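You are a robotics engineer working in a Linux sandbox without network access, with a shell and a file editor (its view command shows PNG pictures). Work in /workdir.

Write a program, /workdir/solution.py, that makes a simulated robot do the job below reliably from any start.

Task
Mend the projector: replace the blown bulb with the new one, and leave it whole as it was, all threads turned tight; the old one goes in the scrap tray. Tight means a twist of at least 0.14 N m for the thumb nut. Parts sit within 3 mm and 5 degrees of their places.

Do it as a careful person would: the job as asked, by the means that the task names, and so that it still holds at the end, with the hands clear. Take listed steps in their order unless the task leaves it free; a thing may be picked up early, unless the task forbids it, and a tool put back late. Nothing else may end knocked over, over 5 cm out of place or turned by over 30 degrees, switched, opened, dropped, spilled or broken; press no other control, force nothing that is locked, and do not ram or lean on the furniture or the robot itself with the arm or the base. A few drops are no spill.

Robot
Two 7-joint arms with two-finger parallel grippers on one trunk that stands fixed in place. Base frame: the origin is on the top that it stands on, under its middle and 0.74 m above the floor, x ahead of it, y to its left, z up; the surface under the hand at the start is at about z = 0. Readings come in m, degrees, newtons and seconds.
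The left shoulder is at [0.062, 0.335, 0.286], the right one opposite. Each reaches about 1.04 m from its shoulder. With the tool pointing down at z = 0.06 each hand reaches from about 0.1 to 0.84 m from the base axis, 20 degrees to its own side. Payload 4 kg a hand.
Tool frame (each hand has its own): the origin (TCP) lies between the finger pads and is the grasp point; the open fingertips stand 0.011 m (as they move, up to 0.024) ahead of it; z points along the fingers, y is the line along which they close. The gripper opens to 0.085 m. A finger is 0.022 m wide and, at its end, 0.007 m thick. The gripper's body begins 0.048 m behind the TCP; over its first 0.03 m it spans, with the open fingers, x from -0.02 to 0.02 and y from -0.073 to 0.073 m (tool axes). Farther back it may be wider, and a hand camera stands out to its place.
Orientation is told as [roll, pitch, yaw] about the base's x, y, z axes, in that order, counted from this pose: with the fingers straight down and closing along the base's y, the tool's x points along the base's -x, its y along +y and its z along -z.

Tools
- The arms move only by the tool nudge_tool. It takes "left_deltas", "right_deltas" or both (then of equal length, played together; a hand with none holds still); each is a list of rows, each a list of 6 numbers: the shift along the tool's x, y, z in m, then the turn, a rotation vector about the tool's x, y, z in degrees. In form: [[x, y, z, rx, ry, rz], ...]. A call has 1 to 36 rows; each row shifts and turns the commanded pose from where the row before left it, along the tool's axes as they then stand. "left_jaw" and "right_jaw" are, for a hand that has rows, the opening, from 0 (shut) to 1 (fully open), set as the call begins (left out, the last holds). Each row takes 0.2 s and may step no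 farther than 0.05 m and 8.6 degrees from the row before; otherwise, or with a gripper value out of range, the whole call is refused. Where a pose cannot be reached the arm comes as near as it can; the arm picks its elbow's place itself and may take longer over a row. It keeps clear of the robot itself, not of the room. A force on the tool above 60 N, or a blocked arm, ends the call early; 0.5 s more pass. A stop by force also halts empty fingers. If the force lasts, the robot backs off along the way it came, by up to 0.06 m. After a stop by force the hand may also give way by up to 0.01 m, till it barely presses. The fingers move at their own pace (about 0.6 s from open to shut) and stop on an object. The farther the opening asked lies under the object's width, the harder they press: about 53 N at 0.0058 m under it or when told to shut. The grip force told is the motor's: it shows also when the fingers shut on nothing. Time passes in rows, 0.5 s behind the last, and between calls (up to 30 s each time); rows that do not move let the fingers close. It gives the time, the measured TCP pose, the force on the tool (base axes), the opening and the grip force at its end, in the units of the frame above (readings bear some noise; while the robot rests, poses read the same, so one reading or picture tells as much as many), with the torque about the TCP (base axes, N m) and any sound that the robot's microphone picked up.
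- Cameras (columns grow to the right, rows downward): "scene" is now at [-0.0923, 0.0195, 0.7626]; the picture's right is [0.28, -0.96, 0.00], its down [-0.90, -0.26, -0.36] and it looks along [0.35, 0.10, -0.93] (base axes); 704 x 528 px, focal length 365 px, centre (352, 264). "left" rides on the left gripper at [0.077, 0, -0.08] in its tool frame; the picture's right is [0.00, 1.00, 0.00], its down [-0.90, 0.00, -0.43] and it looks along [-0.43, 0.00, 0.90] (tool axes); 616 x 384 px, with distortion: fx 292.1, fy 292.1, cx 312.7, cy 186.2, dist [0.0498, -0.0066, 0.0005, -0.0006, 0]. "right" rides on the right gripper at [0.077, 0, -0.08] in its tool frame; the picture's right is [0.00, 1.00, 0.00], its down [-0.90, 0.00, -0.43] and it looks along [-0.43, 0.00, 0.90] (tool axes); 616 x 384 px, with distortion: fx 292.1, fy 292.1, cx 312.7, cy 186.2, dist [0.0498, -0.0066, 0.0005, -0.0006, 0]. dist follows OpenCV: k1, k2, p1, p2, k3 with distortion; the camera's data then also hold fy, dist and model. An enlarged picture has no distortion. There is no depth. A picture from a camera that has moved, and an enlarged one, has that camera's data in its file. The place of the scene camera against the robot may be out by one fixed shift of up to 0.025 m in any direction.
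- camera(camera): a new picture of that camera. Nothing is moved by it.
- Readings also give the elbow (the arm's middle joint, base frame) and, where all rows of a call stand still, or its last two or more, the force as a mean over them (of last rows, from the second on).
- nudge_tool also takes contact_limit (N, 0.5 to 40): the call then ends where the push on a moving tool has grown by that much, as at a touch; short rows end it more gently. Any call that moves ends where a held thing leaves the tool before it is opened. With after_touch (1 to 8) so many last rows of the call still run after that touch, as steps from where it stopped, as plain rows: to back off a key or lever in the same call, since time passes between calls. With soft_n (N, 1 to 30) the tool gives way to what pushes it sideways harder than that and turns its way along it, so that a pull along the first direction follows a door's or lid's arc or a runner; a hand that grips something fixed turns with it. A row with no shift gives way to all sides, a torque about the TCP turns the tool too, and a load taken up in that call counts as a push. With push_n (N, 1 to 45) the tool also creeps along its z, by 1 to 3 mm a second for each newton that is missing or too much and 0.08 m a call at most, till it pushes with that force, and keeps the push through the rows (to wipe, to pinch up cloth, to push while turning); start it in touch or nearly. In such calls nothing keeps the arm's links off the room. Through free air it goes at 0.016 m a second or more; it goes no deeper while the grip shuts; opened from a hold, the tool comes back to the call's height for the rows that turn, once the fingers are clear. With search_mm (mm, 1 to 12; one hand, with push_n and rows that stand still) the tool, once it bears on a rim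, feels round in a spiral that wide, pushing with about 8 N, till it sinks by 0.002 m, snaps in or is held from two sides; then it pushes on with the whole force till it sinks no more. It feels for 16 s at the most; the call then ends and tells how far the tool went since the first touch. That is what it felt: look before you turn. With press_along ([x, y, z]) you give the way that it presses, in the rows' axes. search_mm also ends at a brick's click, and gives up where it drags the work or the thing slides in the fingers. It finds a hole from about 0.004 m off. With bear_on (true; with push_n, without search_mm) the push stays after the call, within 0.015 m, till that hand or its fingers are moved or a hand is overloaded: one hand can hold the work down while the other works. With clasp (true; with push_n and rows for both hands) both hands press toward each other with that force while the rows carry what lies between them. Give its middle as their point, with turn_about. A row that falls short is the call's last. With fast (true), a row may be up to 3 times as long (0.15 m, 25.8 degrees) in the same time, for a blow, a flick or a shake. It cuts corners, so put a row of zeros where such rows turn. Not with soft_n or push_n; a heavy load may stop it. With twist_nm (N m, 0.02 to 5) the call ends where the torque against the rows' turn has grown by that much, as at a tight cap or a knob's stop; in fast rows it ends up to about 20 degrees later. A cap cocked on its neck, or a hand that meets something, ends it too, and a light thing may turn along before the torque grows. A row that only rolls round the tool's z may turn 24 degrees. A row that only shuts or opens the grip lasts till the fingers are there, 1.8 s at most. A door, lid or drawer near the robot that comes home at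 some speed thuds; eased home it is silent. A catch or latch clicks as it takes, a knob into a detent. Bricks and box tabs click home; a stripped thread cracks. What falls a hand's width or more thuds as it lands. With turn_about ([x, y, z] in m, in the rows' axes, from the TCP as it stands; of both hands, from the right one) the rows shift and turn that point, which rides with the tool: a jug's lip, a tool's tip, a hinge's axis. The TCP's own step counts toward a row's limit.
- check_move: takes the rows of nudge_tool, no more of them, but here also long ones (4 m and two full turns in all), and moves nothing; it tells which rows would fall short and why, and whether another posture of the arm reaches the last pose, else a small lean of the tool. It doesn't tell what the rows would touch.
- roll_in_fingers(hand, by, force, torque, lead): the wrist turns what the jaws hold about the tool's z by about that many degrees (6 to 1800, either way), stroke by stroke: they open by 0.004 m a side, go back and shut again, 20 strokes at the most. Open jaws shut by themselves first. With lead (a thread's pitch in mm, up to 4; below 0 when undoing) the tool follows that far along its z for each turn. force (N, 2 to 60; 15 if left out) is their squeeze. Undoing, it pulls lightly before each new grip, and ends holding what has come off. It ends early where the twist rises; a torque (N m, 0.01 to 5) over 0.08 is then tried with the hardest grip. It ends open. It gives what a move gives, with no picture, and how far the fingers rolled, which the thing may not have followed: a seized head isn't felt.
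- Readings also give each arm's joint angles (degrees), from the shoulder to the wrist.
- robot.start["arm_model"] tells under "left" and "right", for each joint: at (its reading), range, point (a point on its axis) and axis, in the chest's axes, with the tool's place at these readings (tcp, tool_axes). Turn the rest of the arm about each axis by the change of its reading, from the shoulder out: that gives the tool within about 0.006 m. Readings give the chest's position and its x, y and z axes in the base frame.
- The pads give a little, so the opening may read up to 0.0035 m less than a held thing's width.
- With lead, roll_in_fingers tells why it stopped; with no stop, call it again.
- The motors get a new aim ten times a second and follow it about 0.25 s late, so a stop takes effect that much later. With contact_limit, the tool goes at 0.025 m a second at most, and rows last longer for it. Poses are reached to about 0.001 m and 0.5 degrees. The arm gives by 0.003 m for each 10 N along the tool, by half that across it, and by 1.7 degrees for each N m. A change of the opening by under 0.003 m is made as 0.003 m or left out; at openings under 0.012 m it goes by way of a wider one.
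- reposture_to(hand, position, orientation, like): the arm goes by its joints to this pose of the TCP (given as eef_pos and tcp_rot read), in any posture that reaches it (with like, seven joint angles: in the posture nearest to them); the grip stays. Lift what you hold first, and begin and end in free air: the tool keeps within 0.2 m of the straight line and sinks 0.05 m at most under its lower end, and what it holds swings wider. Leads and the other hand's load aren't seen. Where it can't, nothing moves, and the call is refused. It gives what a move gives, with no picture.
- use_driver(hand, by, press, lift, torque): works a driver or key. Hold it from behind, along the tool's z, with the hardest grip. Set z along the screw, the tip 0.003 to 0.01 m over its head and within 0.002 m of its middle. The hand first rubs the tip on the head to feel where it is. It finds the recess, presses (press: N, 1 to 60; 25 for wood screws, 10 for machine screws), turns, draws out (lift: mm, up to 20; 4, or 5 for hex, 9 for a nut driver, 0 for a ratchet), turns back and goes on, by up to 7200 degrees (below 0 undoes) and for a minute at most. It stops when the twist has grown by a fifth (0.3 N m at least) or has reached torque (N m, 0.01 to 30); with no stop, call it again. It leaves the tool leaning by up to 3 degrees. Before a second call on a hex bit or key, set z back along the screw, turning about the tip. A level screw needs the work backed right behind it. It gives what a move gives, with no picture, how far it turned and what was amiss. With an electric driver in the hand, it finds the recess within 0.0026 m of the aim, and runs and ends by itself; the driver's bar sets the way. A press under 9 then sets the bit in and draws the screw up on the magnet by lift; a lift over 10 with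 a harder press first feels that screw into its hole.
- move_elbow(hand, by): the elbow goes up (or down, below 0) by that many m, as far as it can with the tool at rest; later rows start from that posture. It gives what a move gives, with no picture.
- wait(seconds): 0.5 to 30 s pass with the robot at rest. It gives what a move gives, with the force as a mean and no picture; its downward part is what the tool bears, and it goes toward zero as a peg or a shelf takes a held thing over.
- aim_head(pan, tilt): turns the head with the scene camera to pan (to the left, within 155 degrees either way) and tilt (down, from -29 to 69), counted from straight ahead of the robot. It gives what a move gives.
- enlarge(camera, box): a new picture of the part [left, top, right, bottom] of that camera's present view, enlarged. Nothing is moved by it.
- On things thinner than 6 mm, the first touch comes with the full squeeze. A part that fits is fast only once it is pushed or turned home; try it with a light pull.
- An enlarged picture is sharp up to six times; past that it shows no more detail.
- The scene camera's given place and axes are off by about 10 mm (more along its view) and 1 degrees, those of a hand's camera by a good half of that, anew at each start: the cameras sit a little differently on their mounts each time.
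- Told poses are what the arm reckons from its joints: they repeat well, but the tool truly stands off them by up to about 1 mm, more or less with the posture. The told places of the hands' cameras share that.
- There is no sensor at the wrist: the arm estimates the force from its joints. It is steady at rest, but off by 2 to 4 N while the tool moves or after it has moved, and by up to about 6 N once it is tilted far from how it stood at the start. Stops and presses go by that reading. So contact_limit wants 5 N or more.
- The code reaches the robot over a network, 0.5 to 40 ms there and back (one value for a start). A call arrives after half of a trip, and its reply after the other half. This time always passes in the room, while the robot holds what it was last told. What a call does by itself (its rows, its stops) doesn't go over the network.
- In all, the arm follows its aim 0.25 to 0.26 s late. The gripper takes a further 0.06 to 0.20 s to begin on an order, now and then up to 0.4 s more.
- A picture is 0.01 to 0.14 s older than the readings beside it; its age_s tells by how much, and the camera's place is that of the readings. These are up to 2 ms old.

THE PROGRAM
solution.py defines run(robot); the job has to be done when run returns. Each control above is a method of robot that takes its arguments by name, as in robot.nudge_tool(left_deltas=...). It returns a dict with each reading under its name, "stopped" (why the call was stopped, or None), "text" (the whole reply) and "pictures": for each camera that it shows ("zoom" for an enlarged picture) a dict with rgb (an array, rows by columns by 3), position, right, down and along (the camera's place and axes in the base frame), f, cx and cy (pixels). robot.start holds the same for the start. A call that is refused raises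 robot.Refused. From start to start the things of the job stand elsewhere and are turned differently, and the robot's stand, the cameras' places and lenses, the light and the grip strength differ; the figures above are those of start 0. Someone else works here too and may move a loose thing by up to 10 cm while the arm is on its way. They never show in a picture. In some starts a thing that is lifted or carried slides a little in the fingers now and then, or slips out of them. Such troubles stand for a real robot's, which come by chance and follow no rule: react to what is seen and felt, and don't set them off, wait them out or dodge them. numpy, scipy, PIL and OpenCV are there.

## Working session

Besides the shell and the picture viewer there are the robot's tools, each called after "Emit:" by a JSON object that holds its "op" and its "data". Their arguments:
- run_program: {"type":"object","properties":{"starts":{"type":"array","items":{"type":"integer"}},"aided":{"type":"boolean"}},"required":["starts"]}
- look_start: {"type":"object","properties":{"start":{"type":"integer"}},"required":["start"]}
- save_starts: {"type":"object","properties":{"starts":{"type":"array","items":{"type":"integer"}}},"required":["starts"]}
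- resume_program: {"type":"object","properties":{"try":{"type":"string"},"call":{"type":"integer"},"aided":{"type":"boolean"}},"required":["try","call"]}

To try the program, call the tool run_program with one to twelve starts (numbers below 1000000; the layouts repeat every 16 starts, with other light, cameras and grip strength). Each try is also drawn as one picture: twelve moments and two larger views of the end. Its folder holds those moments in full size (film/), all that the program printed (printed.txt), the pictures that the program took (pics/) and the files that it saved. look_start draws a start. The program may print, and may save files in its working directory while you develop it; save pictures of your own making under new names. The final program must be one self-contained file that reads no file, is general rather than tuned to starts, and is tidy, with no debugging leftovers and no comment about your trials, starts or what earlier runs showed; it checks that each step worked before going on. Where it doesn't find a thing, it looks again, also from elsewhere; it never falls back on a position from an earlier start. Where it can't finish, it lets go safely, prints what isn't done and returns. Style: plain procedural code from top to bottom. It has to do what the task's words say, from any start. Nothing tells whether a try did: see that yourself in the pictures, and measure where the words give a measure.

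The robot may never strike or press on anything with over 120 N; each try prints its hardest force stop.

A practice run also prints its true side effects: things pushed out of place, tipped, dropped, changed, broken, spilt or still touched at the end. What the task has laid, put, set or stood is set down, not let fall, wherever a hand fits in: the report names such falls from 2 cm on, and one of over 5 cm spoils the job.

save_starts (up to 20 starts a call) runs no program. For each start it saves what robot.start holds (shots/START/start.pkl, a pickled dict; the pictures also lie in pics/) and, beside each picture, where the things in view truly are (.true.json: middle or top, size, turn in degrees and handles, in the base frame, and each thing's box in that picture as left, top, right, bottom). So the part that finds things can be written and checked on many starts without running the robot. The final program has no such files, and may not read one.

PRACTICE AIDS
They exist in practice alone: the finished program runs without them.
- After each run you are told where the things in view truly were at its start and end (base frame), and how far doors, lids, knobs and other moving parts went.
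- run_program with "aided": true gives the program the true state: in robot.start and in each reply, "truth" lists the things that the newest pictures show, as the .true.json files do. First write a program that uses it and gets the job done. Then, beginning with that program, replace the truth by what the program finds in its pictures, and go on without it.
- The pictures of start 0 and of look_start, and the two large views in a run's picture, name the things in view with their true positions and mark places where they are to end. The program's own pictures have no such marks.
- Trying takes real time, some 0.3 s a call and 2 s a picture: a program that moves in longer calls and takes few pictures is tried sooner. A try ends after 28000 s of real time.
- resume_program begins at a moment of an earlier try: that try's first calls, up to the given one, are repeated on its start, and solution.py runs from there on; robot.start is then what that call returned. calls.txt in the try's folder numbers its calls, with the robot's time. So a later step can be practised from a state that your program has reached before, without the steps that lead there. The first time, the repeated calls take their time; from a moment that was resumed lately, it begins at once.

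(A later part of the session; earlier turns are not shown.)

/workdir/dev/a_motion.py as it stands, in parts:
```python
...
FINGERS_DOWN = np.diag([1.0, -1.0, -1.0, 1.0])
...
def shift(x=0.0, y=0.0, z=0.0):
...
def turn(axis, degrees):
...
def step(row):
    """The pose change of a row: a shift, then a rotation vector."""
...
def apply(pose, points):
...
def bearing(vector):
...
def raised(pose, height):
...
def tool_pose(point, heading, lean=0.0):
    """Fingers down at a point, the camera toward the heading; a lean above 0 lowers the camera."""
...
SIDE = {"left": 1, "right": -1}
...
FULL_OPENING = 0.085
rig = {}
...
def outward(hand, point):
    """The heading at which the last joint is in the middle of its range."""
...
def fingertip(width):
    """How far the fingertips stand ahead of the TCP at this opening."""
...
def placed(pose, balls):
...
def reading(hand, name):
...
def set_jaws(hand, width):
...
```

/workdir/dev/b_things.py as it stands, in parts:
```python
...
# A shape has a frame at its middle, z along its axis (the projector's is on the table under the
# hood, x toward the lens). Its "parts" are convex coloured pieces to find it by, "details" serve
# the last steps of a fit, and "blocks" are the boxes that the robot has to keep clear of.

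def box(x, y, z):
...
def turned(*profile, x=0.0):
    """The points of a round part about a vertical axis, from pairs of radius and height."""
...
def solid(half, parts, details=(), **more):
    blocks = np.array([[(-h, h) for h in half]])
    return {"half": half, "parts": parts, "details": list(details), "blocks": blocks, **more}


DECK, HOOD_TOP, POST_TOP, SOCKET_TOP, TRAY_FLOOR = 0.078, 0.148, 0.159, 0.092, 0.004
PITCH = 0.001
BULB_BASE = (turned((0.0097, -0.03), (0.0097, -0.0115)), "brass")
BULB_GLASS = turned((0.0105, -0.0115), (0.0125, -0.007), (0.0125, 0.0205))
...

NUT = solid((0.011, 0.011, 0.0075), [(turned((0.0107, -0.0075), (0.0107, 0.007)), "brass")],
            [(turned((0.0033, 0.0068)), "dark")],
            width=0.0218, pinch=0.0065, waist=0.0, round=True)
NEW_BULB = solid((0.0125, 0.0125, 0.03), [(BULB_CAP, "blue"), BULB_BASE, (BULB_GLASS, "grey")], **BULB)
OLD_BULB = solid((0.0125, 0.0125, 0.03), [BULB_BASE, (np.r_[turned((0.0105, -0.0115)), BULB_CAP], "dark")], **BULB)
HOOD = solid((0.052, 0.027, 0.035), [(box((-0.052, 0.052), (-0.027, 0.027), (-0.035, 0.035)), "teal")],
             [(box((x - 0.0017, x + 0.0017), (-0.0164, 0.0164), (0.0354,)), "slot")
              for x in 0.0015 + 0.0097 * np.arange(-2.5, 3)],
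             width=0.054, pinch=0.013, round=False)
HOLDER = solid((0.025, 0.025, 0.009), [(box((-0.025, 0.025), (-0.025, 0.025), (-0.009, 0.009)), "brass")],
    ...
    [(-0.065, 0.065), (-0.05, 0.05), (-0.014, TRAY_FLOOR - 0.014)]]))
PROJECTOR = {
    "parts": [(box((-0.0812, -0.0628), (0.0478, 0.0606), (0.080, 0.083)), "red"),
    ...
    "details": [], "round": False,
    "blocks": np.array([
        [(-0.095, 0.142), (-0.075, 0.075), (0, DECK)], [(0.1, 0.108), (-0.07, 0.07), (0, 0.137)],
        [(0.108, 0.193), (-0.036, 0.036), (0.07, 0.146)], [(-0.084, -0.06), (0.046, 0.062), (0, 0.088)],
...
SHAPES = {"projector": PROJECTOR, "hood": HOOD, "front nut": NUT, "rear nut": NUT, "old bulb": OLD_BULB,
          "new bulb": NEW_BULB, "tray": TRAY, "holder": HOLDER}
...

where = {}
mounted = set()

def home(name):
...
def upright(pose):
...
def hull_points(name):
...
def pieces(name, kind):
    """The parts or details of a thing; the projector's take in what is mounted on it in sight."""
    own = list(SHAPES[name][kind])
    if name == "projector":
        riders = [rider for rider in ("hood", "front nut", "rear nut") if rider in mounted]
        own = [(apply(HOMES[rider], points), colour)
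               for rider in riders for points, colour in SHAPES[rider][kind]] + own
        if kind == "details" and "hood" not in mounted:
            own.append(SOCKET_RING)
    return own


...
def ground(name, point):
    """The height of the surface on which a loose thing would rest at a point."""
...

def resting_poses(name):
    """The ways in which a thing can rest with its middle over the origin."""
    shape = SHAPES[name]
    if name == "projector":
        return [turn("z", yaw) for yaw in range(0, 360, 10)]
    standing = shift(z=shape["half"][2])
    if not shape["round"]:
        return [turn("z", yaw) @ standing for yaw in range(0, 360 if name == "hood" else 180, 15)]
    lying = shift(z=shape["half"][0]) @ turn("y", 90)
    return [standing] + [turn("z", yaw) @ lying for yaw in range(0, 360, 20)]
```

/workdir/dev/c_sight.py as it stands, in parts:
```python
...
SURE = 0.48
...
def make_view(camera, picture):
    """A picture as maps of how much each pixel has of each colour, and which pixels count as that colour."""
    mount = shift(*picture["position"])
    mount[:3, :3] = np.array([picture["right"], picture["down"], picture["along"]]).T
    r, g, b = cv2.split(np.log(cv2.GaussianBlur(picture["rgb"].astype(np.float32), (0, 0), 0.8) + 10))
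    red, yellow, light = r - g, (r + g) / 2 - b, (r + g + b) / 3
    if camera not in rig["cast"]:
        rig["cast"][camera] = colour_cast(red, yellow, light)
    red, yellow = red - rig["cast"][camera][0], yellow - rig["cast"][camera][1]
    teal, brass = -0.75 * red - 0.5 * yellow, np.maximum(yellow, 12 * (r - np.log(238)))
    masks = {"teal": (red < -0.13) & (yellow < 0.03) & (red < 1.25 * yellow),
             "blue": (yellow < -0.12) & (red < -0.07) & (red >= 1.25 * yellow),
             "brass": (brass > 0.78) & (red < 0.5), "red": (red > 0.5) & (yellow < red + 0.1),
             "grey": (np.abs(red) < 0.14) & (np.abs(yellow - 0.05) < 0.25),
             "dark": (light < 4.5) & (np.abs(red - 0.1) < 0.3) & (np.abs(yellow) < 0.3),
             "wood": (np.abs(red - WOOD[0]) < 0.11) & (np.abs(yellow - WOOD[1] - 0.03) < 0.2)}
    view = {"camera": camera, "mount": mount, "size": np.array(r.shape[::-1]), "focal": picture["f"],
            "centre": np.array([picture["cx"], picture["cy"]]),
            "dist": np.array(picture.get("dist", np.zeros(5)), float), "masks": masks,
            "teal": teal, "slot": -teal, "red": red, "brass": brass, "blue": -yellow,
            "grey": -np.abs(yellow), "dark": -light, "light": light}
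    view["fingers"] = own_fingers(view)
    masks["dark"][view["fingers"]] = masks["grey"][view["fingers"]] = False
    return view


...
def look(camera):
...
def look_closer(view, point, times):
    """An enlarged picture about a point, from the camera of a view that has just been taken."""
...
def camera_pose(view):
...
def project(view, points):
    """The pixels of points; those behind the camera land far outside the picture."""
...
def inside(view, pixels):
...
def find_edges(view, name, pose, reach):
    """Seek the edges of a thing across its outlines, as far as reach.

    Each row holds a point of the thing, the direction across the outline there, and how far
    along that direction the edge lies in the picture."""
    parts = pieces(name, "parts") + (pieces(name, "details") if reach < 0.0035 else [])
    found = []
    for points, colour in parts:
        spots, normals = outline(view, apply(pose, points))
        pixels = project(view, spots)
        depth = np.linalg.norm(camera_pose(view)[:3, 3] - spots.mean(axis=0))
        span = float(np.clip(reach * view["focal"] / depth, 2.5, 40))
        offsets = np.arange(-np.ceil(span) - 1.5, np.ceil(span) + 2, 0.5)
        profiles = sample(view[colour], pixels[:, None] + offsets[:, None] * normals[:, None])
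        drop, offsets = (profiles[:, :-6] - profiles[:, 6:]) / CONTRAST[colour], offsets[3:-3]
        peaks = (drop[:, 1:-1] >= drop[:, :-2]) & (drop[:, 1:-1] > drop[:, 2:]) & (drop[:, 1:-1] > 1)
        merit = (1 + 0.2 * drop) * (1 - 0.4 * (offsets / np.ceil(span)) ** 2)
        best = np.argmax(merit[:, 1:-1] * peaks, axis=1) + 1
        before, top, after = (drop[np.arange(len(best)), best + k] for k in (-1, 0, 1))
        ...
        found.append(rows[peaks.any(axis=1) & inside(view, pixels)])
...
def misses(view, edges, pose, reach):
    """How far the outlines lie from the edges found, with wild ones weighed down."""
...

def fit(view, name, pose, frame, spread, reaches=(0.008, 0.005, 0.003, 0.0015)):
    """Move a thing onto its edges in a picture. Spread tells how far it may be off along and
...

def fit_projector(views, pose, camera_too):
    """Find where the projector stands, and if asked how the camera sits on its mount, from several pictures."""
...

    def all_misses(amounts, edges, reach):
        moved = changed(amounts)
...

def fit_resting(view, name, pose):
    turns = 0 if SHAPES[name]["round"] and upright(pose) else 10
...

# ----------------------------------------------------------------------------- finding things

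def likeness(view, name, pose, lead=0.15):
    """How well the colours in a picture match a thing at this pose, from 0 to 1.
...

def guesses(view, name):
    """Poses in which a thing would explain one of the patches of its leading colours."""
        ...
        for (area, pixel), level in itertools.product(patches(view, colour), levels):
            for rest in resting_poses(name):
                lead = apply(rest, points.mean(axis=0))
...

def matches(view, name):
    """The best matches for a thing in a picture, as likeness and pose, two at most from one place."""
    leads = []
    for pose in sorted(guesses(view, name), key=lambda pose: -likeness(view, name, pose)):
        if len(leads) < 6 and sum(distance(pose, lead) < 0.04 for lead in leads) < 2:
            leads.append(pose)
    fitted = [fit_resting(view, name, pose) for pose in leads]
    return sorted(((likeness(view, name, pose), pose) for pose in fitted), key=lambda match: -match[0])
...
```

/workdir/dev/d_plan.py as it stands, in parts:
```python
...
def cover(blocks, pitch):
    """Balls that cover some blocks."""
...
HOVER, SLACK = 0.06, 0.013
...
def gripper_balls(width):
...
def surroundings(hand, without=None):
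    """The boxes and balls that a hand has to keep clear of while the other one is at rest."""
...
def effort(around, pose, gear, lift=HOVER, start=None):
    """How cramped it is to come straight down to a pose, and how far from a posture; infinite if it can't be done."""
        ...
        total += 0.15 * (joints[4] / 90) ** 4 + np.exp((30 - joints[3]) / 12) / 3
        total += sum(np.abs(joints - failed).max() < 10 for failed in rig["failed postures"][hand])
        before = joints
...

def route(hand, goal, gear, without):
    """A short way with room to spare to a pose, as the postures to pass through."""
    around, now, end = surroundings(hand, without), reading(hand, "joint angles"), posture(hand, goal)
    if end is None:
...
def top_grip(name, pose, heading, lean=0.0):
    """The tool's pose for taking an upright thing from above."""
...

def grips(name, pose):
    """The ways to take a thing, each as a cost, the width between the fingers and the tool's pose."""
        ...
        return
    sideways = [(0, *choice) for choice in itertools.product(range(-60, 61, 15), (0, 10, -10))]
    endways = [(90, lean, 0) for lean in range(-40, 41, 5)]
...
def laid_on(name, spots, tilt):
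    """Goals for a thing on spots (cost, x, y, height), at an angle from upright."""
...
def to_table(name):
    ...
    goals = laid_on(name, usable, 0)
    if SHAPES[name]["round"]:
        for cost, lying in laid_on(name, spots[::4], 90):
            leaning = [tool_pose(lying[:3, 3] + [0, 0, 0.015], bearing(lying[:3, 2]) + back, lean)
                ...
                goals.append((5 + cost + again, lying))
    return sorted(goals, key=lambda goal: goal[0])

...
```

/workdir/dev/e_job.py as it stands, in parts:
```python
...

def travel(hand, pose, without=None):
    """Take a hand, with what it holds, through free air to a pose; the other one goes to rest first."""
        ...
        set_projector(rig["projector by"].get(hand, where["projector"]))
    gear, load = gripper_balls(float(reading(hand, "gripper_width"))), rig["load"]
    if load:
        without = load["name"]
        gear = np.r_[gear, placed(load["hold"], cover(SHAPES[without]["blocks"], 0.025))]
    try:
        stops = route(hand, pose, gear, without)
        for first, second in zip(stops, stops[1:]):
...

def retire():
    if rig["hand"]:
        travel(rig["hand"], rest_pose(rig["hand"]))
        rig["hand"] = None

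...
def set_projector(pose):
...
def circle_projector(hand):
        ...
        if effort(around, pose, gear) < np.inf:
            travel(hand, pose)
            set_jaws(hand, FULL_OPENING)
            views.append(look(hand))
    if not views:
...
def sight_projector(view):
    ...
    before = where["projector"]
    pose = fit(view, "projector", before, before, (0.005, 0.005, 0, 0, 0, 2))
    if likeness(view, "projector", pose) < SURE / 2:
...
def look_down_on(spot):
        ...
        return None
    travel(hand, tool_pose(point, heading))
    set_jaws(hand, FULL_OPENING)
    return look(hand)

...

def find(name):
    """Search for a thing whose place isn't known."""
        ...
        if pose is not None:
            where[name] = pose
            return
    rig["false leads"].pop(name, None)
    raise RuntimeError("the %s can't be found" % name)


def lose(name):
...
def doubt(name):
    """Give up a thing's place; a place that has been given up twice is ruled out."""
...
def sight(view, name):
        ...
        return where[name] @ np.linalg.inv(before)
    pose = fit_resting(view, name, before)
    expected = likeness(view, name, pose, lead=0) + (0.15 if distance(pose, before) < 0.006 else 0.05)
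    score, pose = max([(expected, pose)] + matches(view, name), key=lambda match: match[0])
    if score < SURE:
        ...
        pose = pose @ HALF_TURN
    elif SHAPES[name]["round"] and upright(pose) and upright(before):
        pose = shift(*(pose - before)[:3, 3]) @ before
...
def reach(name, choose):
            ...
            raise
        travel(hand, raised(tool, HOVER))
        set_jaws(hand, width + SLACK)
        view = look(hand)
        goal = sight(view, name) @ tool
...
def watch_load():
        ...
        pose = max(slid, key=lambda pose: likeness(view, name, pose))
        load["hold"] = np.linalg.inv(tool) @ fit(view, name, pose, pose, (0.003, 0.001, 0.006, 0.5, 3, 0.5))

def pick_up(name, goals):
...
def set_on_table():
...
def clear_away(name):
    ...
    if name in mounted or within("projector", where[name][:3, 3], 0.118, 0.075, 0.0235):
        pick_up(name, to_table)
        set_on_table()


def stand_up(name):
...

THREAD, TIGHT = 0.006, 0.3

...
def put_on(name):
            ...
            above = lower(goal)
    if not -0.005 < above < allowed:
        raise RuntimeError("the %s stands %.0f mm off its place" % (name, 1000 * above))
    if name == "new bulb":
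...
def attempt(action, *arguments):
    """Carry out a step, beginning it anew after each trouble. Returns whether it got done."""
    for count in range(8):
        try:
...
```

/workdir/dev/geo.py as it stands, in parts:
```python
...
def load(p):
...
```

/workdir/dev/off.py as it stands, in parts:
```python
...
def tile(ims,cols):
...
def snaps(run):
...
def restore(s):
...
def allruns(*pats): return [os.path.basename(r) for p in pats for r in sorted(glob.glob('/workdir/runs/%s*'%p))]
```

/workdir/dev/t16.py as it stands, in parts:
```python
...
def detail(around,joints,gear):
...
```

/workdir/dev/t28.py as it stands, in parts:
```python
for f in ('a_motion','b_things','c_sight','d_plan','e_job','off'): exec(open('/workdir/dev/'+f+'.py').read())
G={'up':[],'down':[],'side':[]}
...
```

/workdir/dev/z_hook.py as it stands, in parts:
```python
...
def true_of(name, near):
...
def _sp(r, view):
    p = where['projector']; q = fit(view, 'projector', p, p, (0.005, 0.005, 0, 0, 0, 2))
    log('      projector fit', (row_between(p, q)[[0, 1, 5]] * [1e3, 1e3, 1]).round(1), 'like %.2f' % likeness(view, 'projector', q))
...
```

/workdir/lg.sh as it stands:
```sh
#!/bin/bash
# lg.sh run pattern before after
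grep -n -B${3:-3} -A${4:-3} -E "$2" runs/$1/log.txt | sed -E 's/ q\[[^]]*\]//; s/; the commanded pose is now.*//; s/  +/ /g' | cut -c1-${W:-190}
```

View /workdir/pics/a.png

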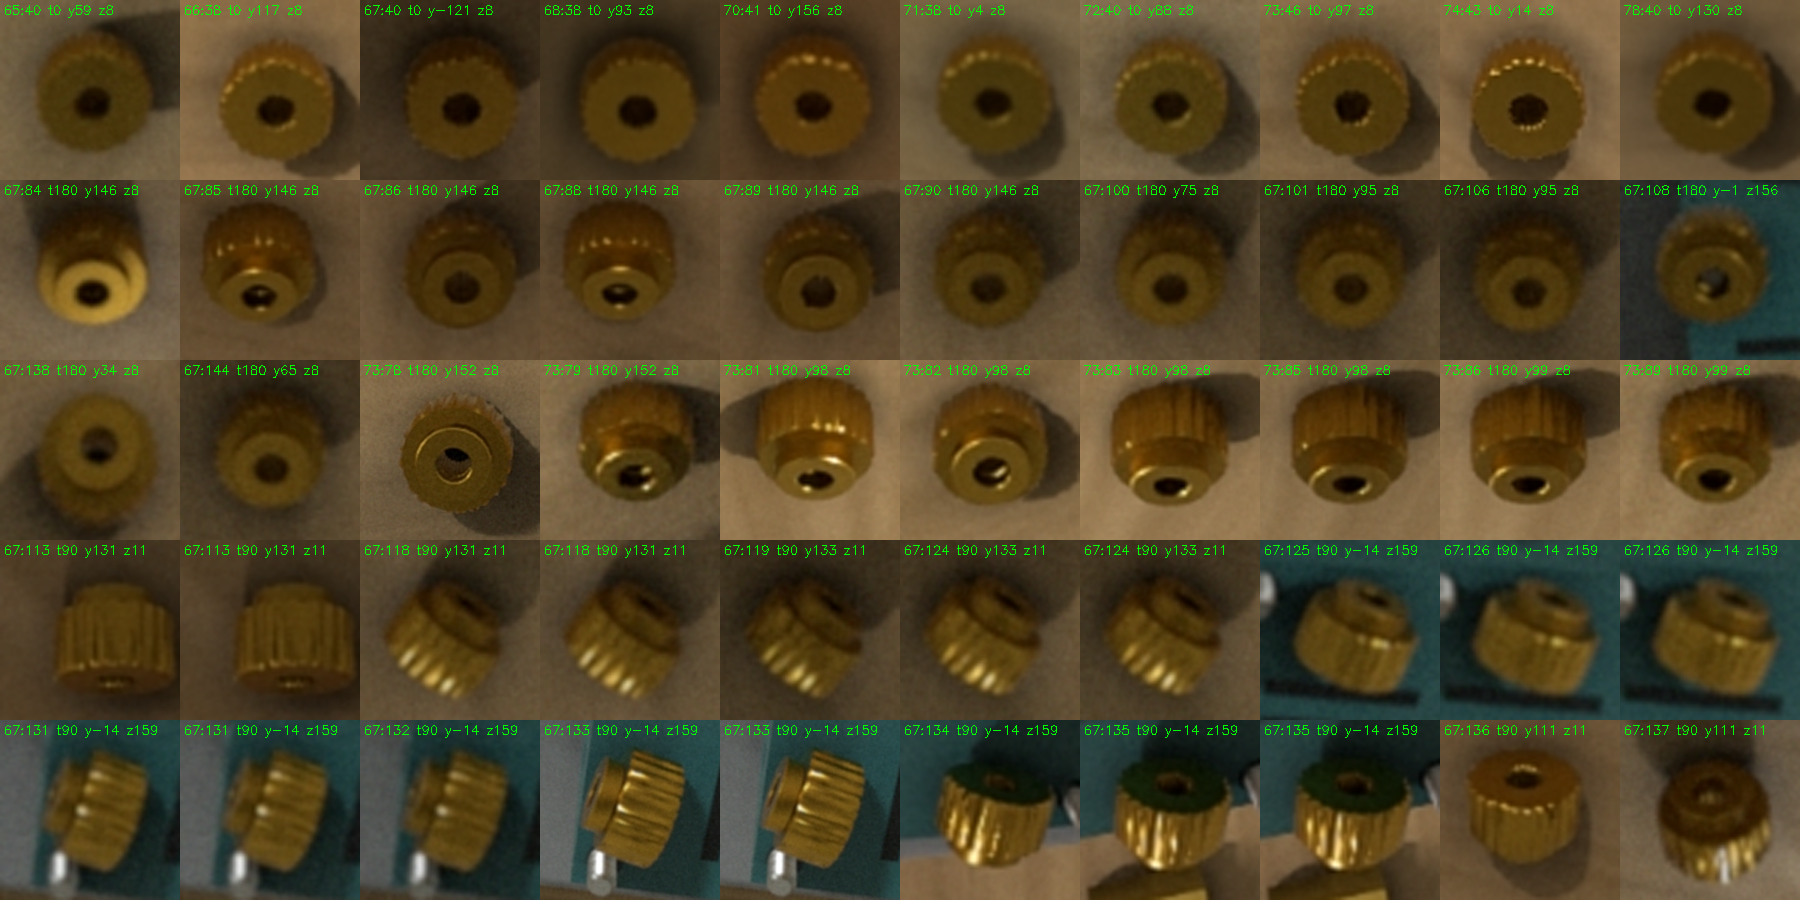

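```bash
cd /workdir && cat > dev/t29.py <<'E'
for f in ('a_motion','b_things','c_sight','d_plan','e_job','off'): exec(open('/workdir/dev/'+f+'.py').read())
C=[]
for run in allruns('018','019'):
    for s in snaps(run):
        t=true_of(s,'hood',np.zeros(3))
        if not t or s['camera']=='scene' or (s['rig']['load'] and s['rig']['load']['name']=='hood') or t['centre'][2]>0.07: continue
        p=json.load(open(s['path'].replace('.png','.json'))); e=np.array(p['position'])-t['centre']; d=np.linalg.norm(e)
        C.append((t['tilt'],(bearing(e)-t['yaw']-180+45)%360//90,np.degrees(np.arcsin(e[2]/d)),p['f']/d,s,t))
ims=[]
def add(c):
    s,t=c[4:]; v=restore(s); u=project(v,np.array(t['centre']))[0].astype(int); h=int(0.075*c[3])
    if not inside(v,u) or h>390: return 0
    im=cv2.resize(cv2.copyMakeBorder(v['bgr'],400,400,400,400,0)[u[1]+400-h:u[1]+400+h,u[0]+400-h:u[0]+400+h],(260,260),interpolation=cv2.INTER_CUBIC)
    cv2.putText(im,'%s:%d t%d side%d el%d'%(s['run'][9:],s['n'],c[0],c[1],c[2]),(3,14),0,.45,(0,255,0),1); ims.append(im); return 1
for side in range(4):
    n=0;rs=set()
    for c in sorted((c for c in C if c[0]<10 and c[1]==side and c[3]>900),key=lambda c:c[2]):
        if n<3 and c[4]['run'] not in rs and add(c): n+=1; rs.add(c[4]['run'])
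for c in sorted((c for c in C if c[0]>10),key=lambda c:-c[3])[:9]: add(c)
cv2.imwrite('/workdir/pics/a.png',tile(ims,7))
E
python dev/t29.py
```

```text
(no output)
```

View /workdir/pics/a.png

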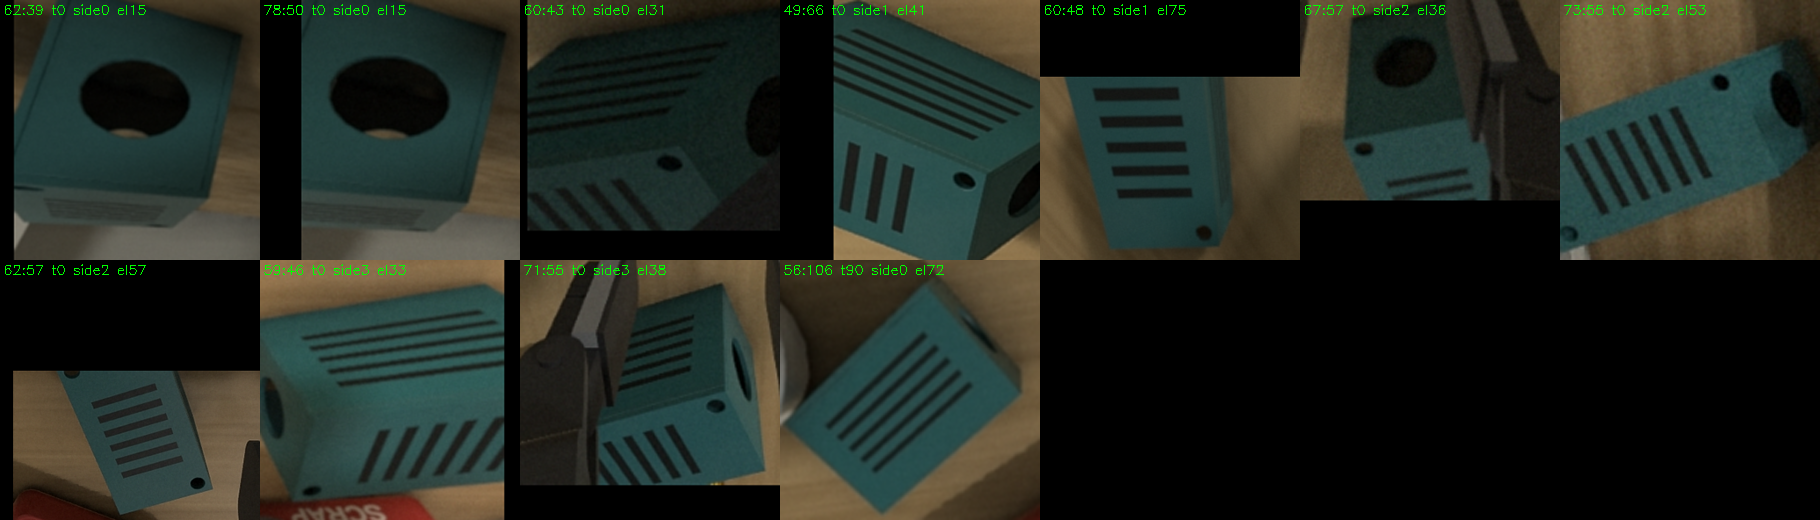

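```bash
cd /workdir && python - <<'E'
def edit(p):
    global s,path
    if path: open(path,'w').write(s)
    path=p
    if p: s=open(p).read()
path=None
def swap(a,b,new):
    global s
    i=s.index(a); j=s.index(b,i+1) if b else len(s); s=s[:i]+new+s[j:]
def rep(a,b,n=1):
    global s
    assert s.count(a)>=1,a
    s=s.replace(a,b)
edit('dev/b_things.py')
rep('''hood, x toward the lens). Its "parts" are convex coloured pieces to find it by, "details" serve
# the last steps of a fit, and "blocks" are the boxes that the robot has to keep clear of.''','''hood, x toward the lens). Its "parts" are convex coloured pieces to find it by, "outlines" and
# "details" serve to fit it, and "blocks" are the boxes that the robot has to keep clear of.''')
rep('''    return {"half": half, "parts": parts, "details": list(details), "blocks": blocks, **more}''','''    return {"half": half, "parts": parts, "outlines": parts, "details": list(details), "blocks": blocks, **more}''')
swap('NUT = solid(','NEW_BULB =','''KNURL, COLLAR = turned((0.0112, -0.0035), (0.0112, 0.0073)), turned((0.0076, -0.0075), (0.0076, -0.0035))
NUT = solid((0.011, 0.011, 0.0075), [(KNURL, "brass"), (COLLAR, "brass")],
            [(turned((0.0033, z)), "dark") for z in (0.0072, -0.0072)], outlines=[(np.r_[KNURL, COLLAR], "brass")],
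            width=0.0218, pinch=0.0065, waist=0.0, round=True)
''')
rep("width=0.054, pinch=0.013, round=False)","width=0.054, pinch=0.013, round=False)")
swap('PROJECTOR = {','    "blocks": np.array([\n        [(-0.095','''CASE = [(box((-0.0812, -0.0628), (0.0478, 0.0606), (0.080, 0.083)), "red"),
        (box((-0.094, 0.141), (-0.074, 0.074), (0, DECK - 0.001)), "grey")]
PROJECTOR = {
    "parts": CASE, "outlines": CASE, "details": [], "round": False,
''')
rep('"""The parts or details of a thing;','"""The parts, outlines or details of a thing;')
swap('def resting_poses(',None,'''def resting_poses(name):
    """The ways in which a thing can rest with its middle over the origin."""
    shape = SHAPES[name]
    if name == "projector":
        return [turn("z", yaw) for yaw in range(0, 360, 10)]
    x, y, z = shape["half"]
    standing, on_end, upside_down = shift(z=z), shift(z=x) @ turn("y", 90), shift(z=z) @ turn("y", 180)
    if shape["round"]:
        return [standing] + [upside_down] * (shape is NUT) + [turn("z", yaw) @ on_end for yaw in range(0, 360, 20)]
    if name == "hood":
        attitudes = (standing, on_end, upside_down, shift(z=y) @ turn("x", 90))
        return [turn("z", yaw) @ attitude for attitude in attitudes for yaw in range(0, 360, 15)]
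    return [turn("z", yaw) @ standing for yaw in range(0, 180, 15)]


''')
edit('dev/c_sight.py')
rep('''    parts = pieces(name, "parts") + (pieces(name, "details") if reach < 0.0035 else [])
''','''    parts, eye = pieces(name, "outlines"), (np.linalg.inv(pose) @ camera_pose(view))[:3, 3]
    if reach < 0.0035:
        parts += [detail for detail in pieces(name, "details") if (eye[2] - 0.0) / detail[0][0, 2] > 1.3]
''')
rep("(eye[2] - 0.0) / detail","eye[2] / detail")
swap('def fit(view','def fit_projector','''def fit(views, name, pose, frame, spread, reaches=(0.008, 0.005, 0.003, 0.0015)):
    """Move a thing onto its edges in some pictures. Spread tells how far it may be off along and
    about each axis of the frame; where that is zero, it stays."""
    free = np.flatnonzero(spread)
    local = np.linalg.inv(frame) @ pose

    def changed(amounts):
        row = np.zeros(6)
        row[free] = amounts * np.array(spread)[free]
        return frame @ step(row) @ local

    return settle(views, name, changed, len(free), reaches)


''')
swap('    def all_misses(','def fit_resting','''    return settle(views, "projector", changed, 9, (0.018, 0.012, 0.006, 0.003, 0.0015, 0.001)[0 if camera_too else 2:])


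''')
rep('''def fit(views, name''','''def settle(views, name, changed, count, reaches):
    """Seek the amounts, none far from zero, for which the pose changed(amounts) lies best on the edges."""

    def all_misses(amounts, edges, reach):
        pose = changed(amounts)
        return np.concatenate([misses(view, found, pose, reach) for view, found in zip(views, edges)] + [amounts])

    amounts = np.zeros(count)
    for reach in reaches:
        edges = [find_edges(view, name, changed(amounts), reach) for view in views]
        amounts = least_squares(all_misses, amounts, args=(edges, reach), xtol=1e-4, ftol=1e-5).x
    return changed(amounts)


def fit(views, name''')
swap('def fit_resting','# ----------------------------------------------------------------------------- finding things','''def fit_resting(views, name, pose):
    turns = 0 if SHAPES[name]["round"] and abs(pose[2, 2]) > 0.8 else 10
    return fit(views, name, pose, shift(*pose[:3, 3]), (0.01, 0.01, 0, 0, 0, turns))


''')
rep("def guesses(view, name):","def guesses(view, name, rests):")
rep("for rest in resting_poses(name):","for rest in rests:")
rep('''def matches(view, name):
    """The best matches for a thing in a picture, as likeness and pose, two at most from one place."""
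    leads = []
    for pose in sorted(guesses(view, name),''','''def matches(view, name, like=None):
    """The best matches for a thing in a picture, as likeness and pose, two at most from one place.
    Given a pose, only those count that have the same side up."""
    rests = [rest for rest in resting_poses(name) if like is None or np.allclose(rest[2, 1:3], like[2, 1:3], atol=0.3)]
    leads = []
    for pose in sorted(guesses(view, name, rests),''')
rep("fitted = [fit_resting(view, name, pose)","fitted = [fit_resting([view], name, pose)")
s+='''

def attitude_seen(views, name, point):
    """The pose that best explains pictures from several sides of a nut or the hood near a point."""

    def mean_likeness(pose):
        return np.mean([likeness(view, name, pose) for view in views])

    def merit(pose):
        return mean_likeness(pose) * sum(len(find_edges(view, name, pose, 0.0007)) for view in views)

    poses = [shift(*point[:2], ground(name, point)) @ rest for rest in resting_poses(name)]
    if name == "hood":
        poses = [fit(views, name, pose, shift(*pose[:3, 3]), (0.01, 0.01, 0.005, 4, 4, 10), (0.015, 0.008, 0.004))
                 for pose in sorted(poses, key=mean_likeness)[-12:]]
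        best = max(poses, key=mean_likeness)
        poses = [fit(views, name, pose, pose, (0.003, 0.003, 0.003, 2, 2, 2), (0.003, 0.0015))
                 for pose in (best @ turn("x", x) @ turn("z", z) for x in (0, 180) for z in (0, 180))]
    else:
        poses = [fit_resting(views, name, pose) for pose in poses + [raised(home(nut), THREAD) for nut in NUTS]]
    return max(poses, key=merit)


'''
edit('dev/b_things.py')
rep("PITCH = 0.001\n","PITCH, THREAD = 0.001, 0.006\n")
rep('''
where = {}''','''NUTS = ("front nut", "rear nut")

where = {}''')
rep('''("hood", "front nut", "rear nut") if rider''','''("hood",) + NUTS if rider''')
edit('dev/d_plan.py')
swap('def grips(name','    sideways =','''def hood_grips(pose):
    """The ways to take the hood, however it rests, across its width or its height."""
    for axis, way, lean in itertools.product((1, 2), (1, -1), range(-60, 61, 15)):
        across, width = way * pose[:3, axis], 2 * HOOD["half"][axis]
        if abs(across[2]) < 0.5:
            tool = (shift(*pose[:3, 3]) @ turn("z", bearing(across) - 90) @ turn("x", np.degrees(np.arcsin(across[2])))
                    @ turn("y", lean) @ FINGERS_DOWN)
            nearest = apply(np.linalg.inv(tool) @ pose, hull_points("hood"))[:, 2].min()
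            yield abs(lean) / 30 + axis - 1, width, tool @ shift(z=nearest + 0.034 - fingertip(width))


def grips(name, pose):
    """The ways to take a thing, each as a cost, the width between the fingers and the tool's pose."""
    shape = SHAPES[name]
    radius, _, half = shape["half"]
    if name == "hood":
        yield from hood_grips(pose)
        return
    if upright(pose):
        for heading, lean in itertools.product(range(0, 360, 15), (0,) if shape is NUT else (0, 15, -15, 30, -30)):
            yield abs(lean) / 30, shape["width"], top_grip(name, pose, heading, lean)
        return
    if pose[2, 2] < -0.8:
        for heading, lean in itertools.product(range(0, 360, 15), (15, 30)):
            tip = pose[:3, 3] + [0, 0, 0.002 + 0.011 * np.sin(np.radians(lean)) - half]
            yield lean / 15, shape["width"], tool_pose(tip, heading, lean) @ shift(z=-fingertip(shape["width"]))
        return
''')
swap('    if SHAPES[name]["round"]:\n        for cost, lying','    return sorted(goals','''    for tilt in (90, -90) if name == "hood" else (90, 105) if name in NUTS else (90,):
        for cost, lying in laid_on(name, spots[::4], tilt):
            leaning = [tool_pose(lying[:3, 3] + [0, 0, 0.015], bearing(lying[:3, 2]) + back, lean)
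                       for back, lean in ((0, 30), (180, -45))]
            again = min(effort(around[hand], tool, gear) for hand in SIDE for tool in leaning)
            if again < np.inf:
                goals.append((5 + cost + again, lying))
''')
rep('''        total += sum(np.abs(joints - failed)''','''        total += 2 * sum(np.abs(joints - failed)''')
edit('dev/e_job.py')
swap('def travel(','    gear, load =','''def travel(hand, pose, width=None):
    """Take a hand, with what it holds, through free air to a pose; the other one goes to rest first.
    If the jaws are to be set to a width, they travel at the narrower of the two openings."""
    if rig["hand"] != hand:
        retire()
        rig["hand"] = hand
        set_projector(rig["projector by"].get(hand, where["projector"]))
    if width and width < reading(hand, "gripper_width") - 0.002:
        set_jaws(hand, width)
''')
rep('''    if load:
        without = load["name"]
        gear = np.r_[gear, placed(load["hold"], cover(SHAPES[without]["blocks"], 0.025))]
''','''    if load:
        gear = np.r_[gear, placed(load["hold"], cover(SHAPES[load["name"]]["blocks"], 0.025))]
''')
rep("stops = route(hand, pose, gear, without)","stops = route(hand, pose, gear)")
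rep('''        raise


def retire''','''        raise
    if width:
        set_jaws(hand, width)


def retire''')
rep('''            travel(hand, pose)
            set_jaws(hand, FULL_OPENING)
''','''            travel(hand, pose, FULL_OPENING)
''')
rep('''    travel(hand, tool_pose(point, heading))
    set_jaws(hand, FULL_OPENING)
''','''    travel(hand, tool_pose(point, heading), FULL_OPENING)
''')
rep('''        travel(hand, raised(tool, HOVER))
        set_jaws(hand, width + SLACK)
''','''        travel(hand, raised(tool, HOVER), width + SLACK)
''')
rep('fit(view, "projector"','fit([view], "projector"')
rep('fit_resting(view,','fit_resting([view],')
rep('@ fit(view, name, pose','@ fit([view], name, pose')
rep("+ matches(view, name), key","+ matches(view, name, like=before), key")
rep('''    elif SHAPES[name]["round"] and upright(pose) and upright(before):''','''    elif SHAPES[name]["round"] and abs(pose[2, 2]) > 0.8:''')
rep('''def find(name):''','''def examine(name):
    """Look at a nut or the hood slantwise from several sides, to learn which way up it is."""
    point, size = where[name][:3, 3], np.linalg.norm(SHAPES[name]["half"])
    gear, height, tours = gripper_balls(FULL_OPENING), 0.11 + size, {}
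    for hand in SIDE:
        around, tours[hand] = surroundings(hand), []
        for side in outward(hand, point) + np.array([-135, -45, 45, 135]):
            poses = [tool_pose(point, side + more) @ shift(back, 0, -up) for more in (0, 25, -25)
                     for back, up in ((0.8 * height - 0.01, height), (0.4 * height, height + 0.06))]
            costs = [effort(around, pose, gear, 0) + index % 2 for index, pose in enumerate(poses)]
            tours[hand] += [poses[np.argmin(costs)]] * (min(costs) < 6)
    hand, views = max(SIDE, key=lambda hand: len(tours[hand]) + 0.5 * (hand == rig["hand"])), []
    for pose in tours[hand]:
        travel(hand, pose, FULL_OPENING)
        views.append(look_closer(look(hand), point, min(5, 0.12 / size)))
    if views:
        where[name] = attitude_seen(views, name, point)
        if max(likeness(view, name, where[name]) for view in views) < SURE:
            doubt(name)
            raise RuntimeError("what looked like the %s is something else" % name)


def find(name):''')
rep('''            where[name] = pose
            return
    rig["false leads"]''','''            where[name] = pose
            if name == "hood" or name in NUTS:
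                examine(name)
            return
    rig["false leads"]''')
rep('''        pick_up(name, to_table)
        set_on_table()
    raise RuntimeError("the %s won't stand" % name)''','''        pick_up(name, to_table)
        set_on_table()
        lose(name)
    raise RuntimeError("the %s won't stand" % name)''')
rep("THREAD, TIGHT = 0.006, 0.3","TIGHT = 0.3")
rep("for count in range(8):","for count in range(12):")
rep('''    if not -0.005 < above < allowed:
''','''    if name in NUTS and above < -0.003:
        rig["load"]["hold"] = rig["load"]["hold"] @ turn("y", 180)
        raise RuntimeError("the %s finds no thread, so it must be upside down" % name)
    if not -0.005 < above < allowed:
''')
edit('dev/d_plan.py')
rep("def route(hand, goal, gear, without):","def route(hand, goal, gear):")
rep("around, now, end = surroundings(hand, without), reading","around, now, end = surroundings(hand), reading")
edit('dev/z_hook.py')
rep("q = fit(view, 'projector'","q = fit([view], 'projector'")
edit(None)
E
./mk.sh; W=200 ./lg.sh 019_start71 "stands 8 mm" 22 0 | grep -E "LOWER|feel_for|feel_down" | head; grep -A3 "pull_tight " runs/019_*/log.txt | grep "pull_tight " | sed -E 's/^runs.019_start([0-9]+).*(STOP|\]  )(.*)rolled: ([0-9.]+).*strokes: (.).*/\1 \2\4\/\5/' | awk '{if($1!=p)printf "\n%s:",$1; p=$1; printf " %s%s",$2,$3}'
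```

```text
1862 solution.py
458- 738.3 screw_on>put_on>lower>feel_down l [219.3, -58.2, 194.7] [-0.1, 0.2, 104.9] F[-1, 0, 0] M0.14 w21.6 g36 
459- 740.2 screw_on>put_on>lower>feel_down l [219.7, -59.2, 188.4] [-0.1, 0.3, 104.9] F[-2, 0, 0] M0.13 w21.6 g35 STOP stopped in row 7 (left hand): the force on the tool changed by as much as was ask
460- LOWER front nut 8.5
461- 748.2 screw_on>put_on>feel_for_hole l [220.0, -59.4, 188.0] [0.7, 0.0, 103.5] F[-2, 1, 0] M0.16 w21.6 g35 STOP stopped in row 1 (left hand): it sank and bears again, or is held from two sides
462- 748.9 screw_on>put_on>feel_for_hole l [220.6, -59.6, 191.2] [0.6, 0.2, 103.5] F[-2, 2, 0] M-0.01 w21.6 g36 
464- 751.1 screw_on>put_on>lower>feel_down l [219.9, -58.9, 188.2] [-0.2, 0.2, 104.8] F[-2, -2, 0] M0.01 w21.6 g36 STOP stopped in row 5 (left hand): the force on the tool changed by as much as was as
465- LOWER front nut 8.3
466- 768.2 screw_on>put_on>feel_for_hole l [220.0, -59.1, 187.9] [-0.3, 0.5, 105.0] F[2, 1, 6] M0.14 w21.2 g35 the left tool went since the first touch: [0.0001, -0.0002, -0.0002]
467- 768.9 screw_on>put_on>feel_for_hole l [219.5, -59.1, 188.0] [-0.3, 0.3, 104.8] F[3, 0, 1] M0.06 w21.2 g35 
469- 771.1 screw_on>put_on>lower>feel_down l [219.6, -58.7, 187.8] [-0.2, 0.5, 105.0] F[2, 0, 0] M-0.03 w21.2 g35 STOP stopped in row 5 (left hand): the force on the tool changed by as much as was ask

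65: STOP1.0/2 STOP1.0/2 ]40.0/1 STOP1.0/2 STOP1.0/2
66: STOP1.0/2 STOP1.0/2 STOP8.0/2 STOP17.0/2
67: STOP2.0/2 STOP11.0/2 ]40.0/1 ]40.0/1 ]40.0/1 ]40.0/1 ]40.0/1 ]40.0/1 ]40.0/1 ]40.0/1
68: STOP14.0/2 STOP21.0/2 STOP2.0/2 STOP12.0/2
70: STOP2.0/2 ]40.0/2 STOP2.0/2 STOP7.0/2 STOP1.0/2 STOP17.0/2
71: ]40.0/1 STOP2.0/2 STOP2.0/2 ]40.0/2 STOP1.0/2 STOP2.0/2
72: ]40.0/1 STOP2.0/2 STOP1.0/2 STOP8.0/2 STOP11.0/2
74: STOP2.0/2 STOP2.0/2 STOP17.0/2 STOP20.0/2
76: ]40.0/2 STOP1.0/2 STOP1.0/2 STOP2.0/2 STOP21.0/2
78: STOP1.0/2 STOP1.0/2 STOP10.0/2 STOP17.0/2
```

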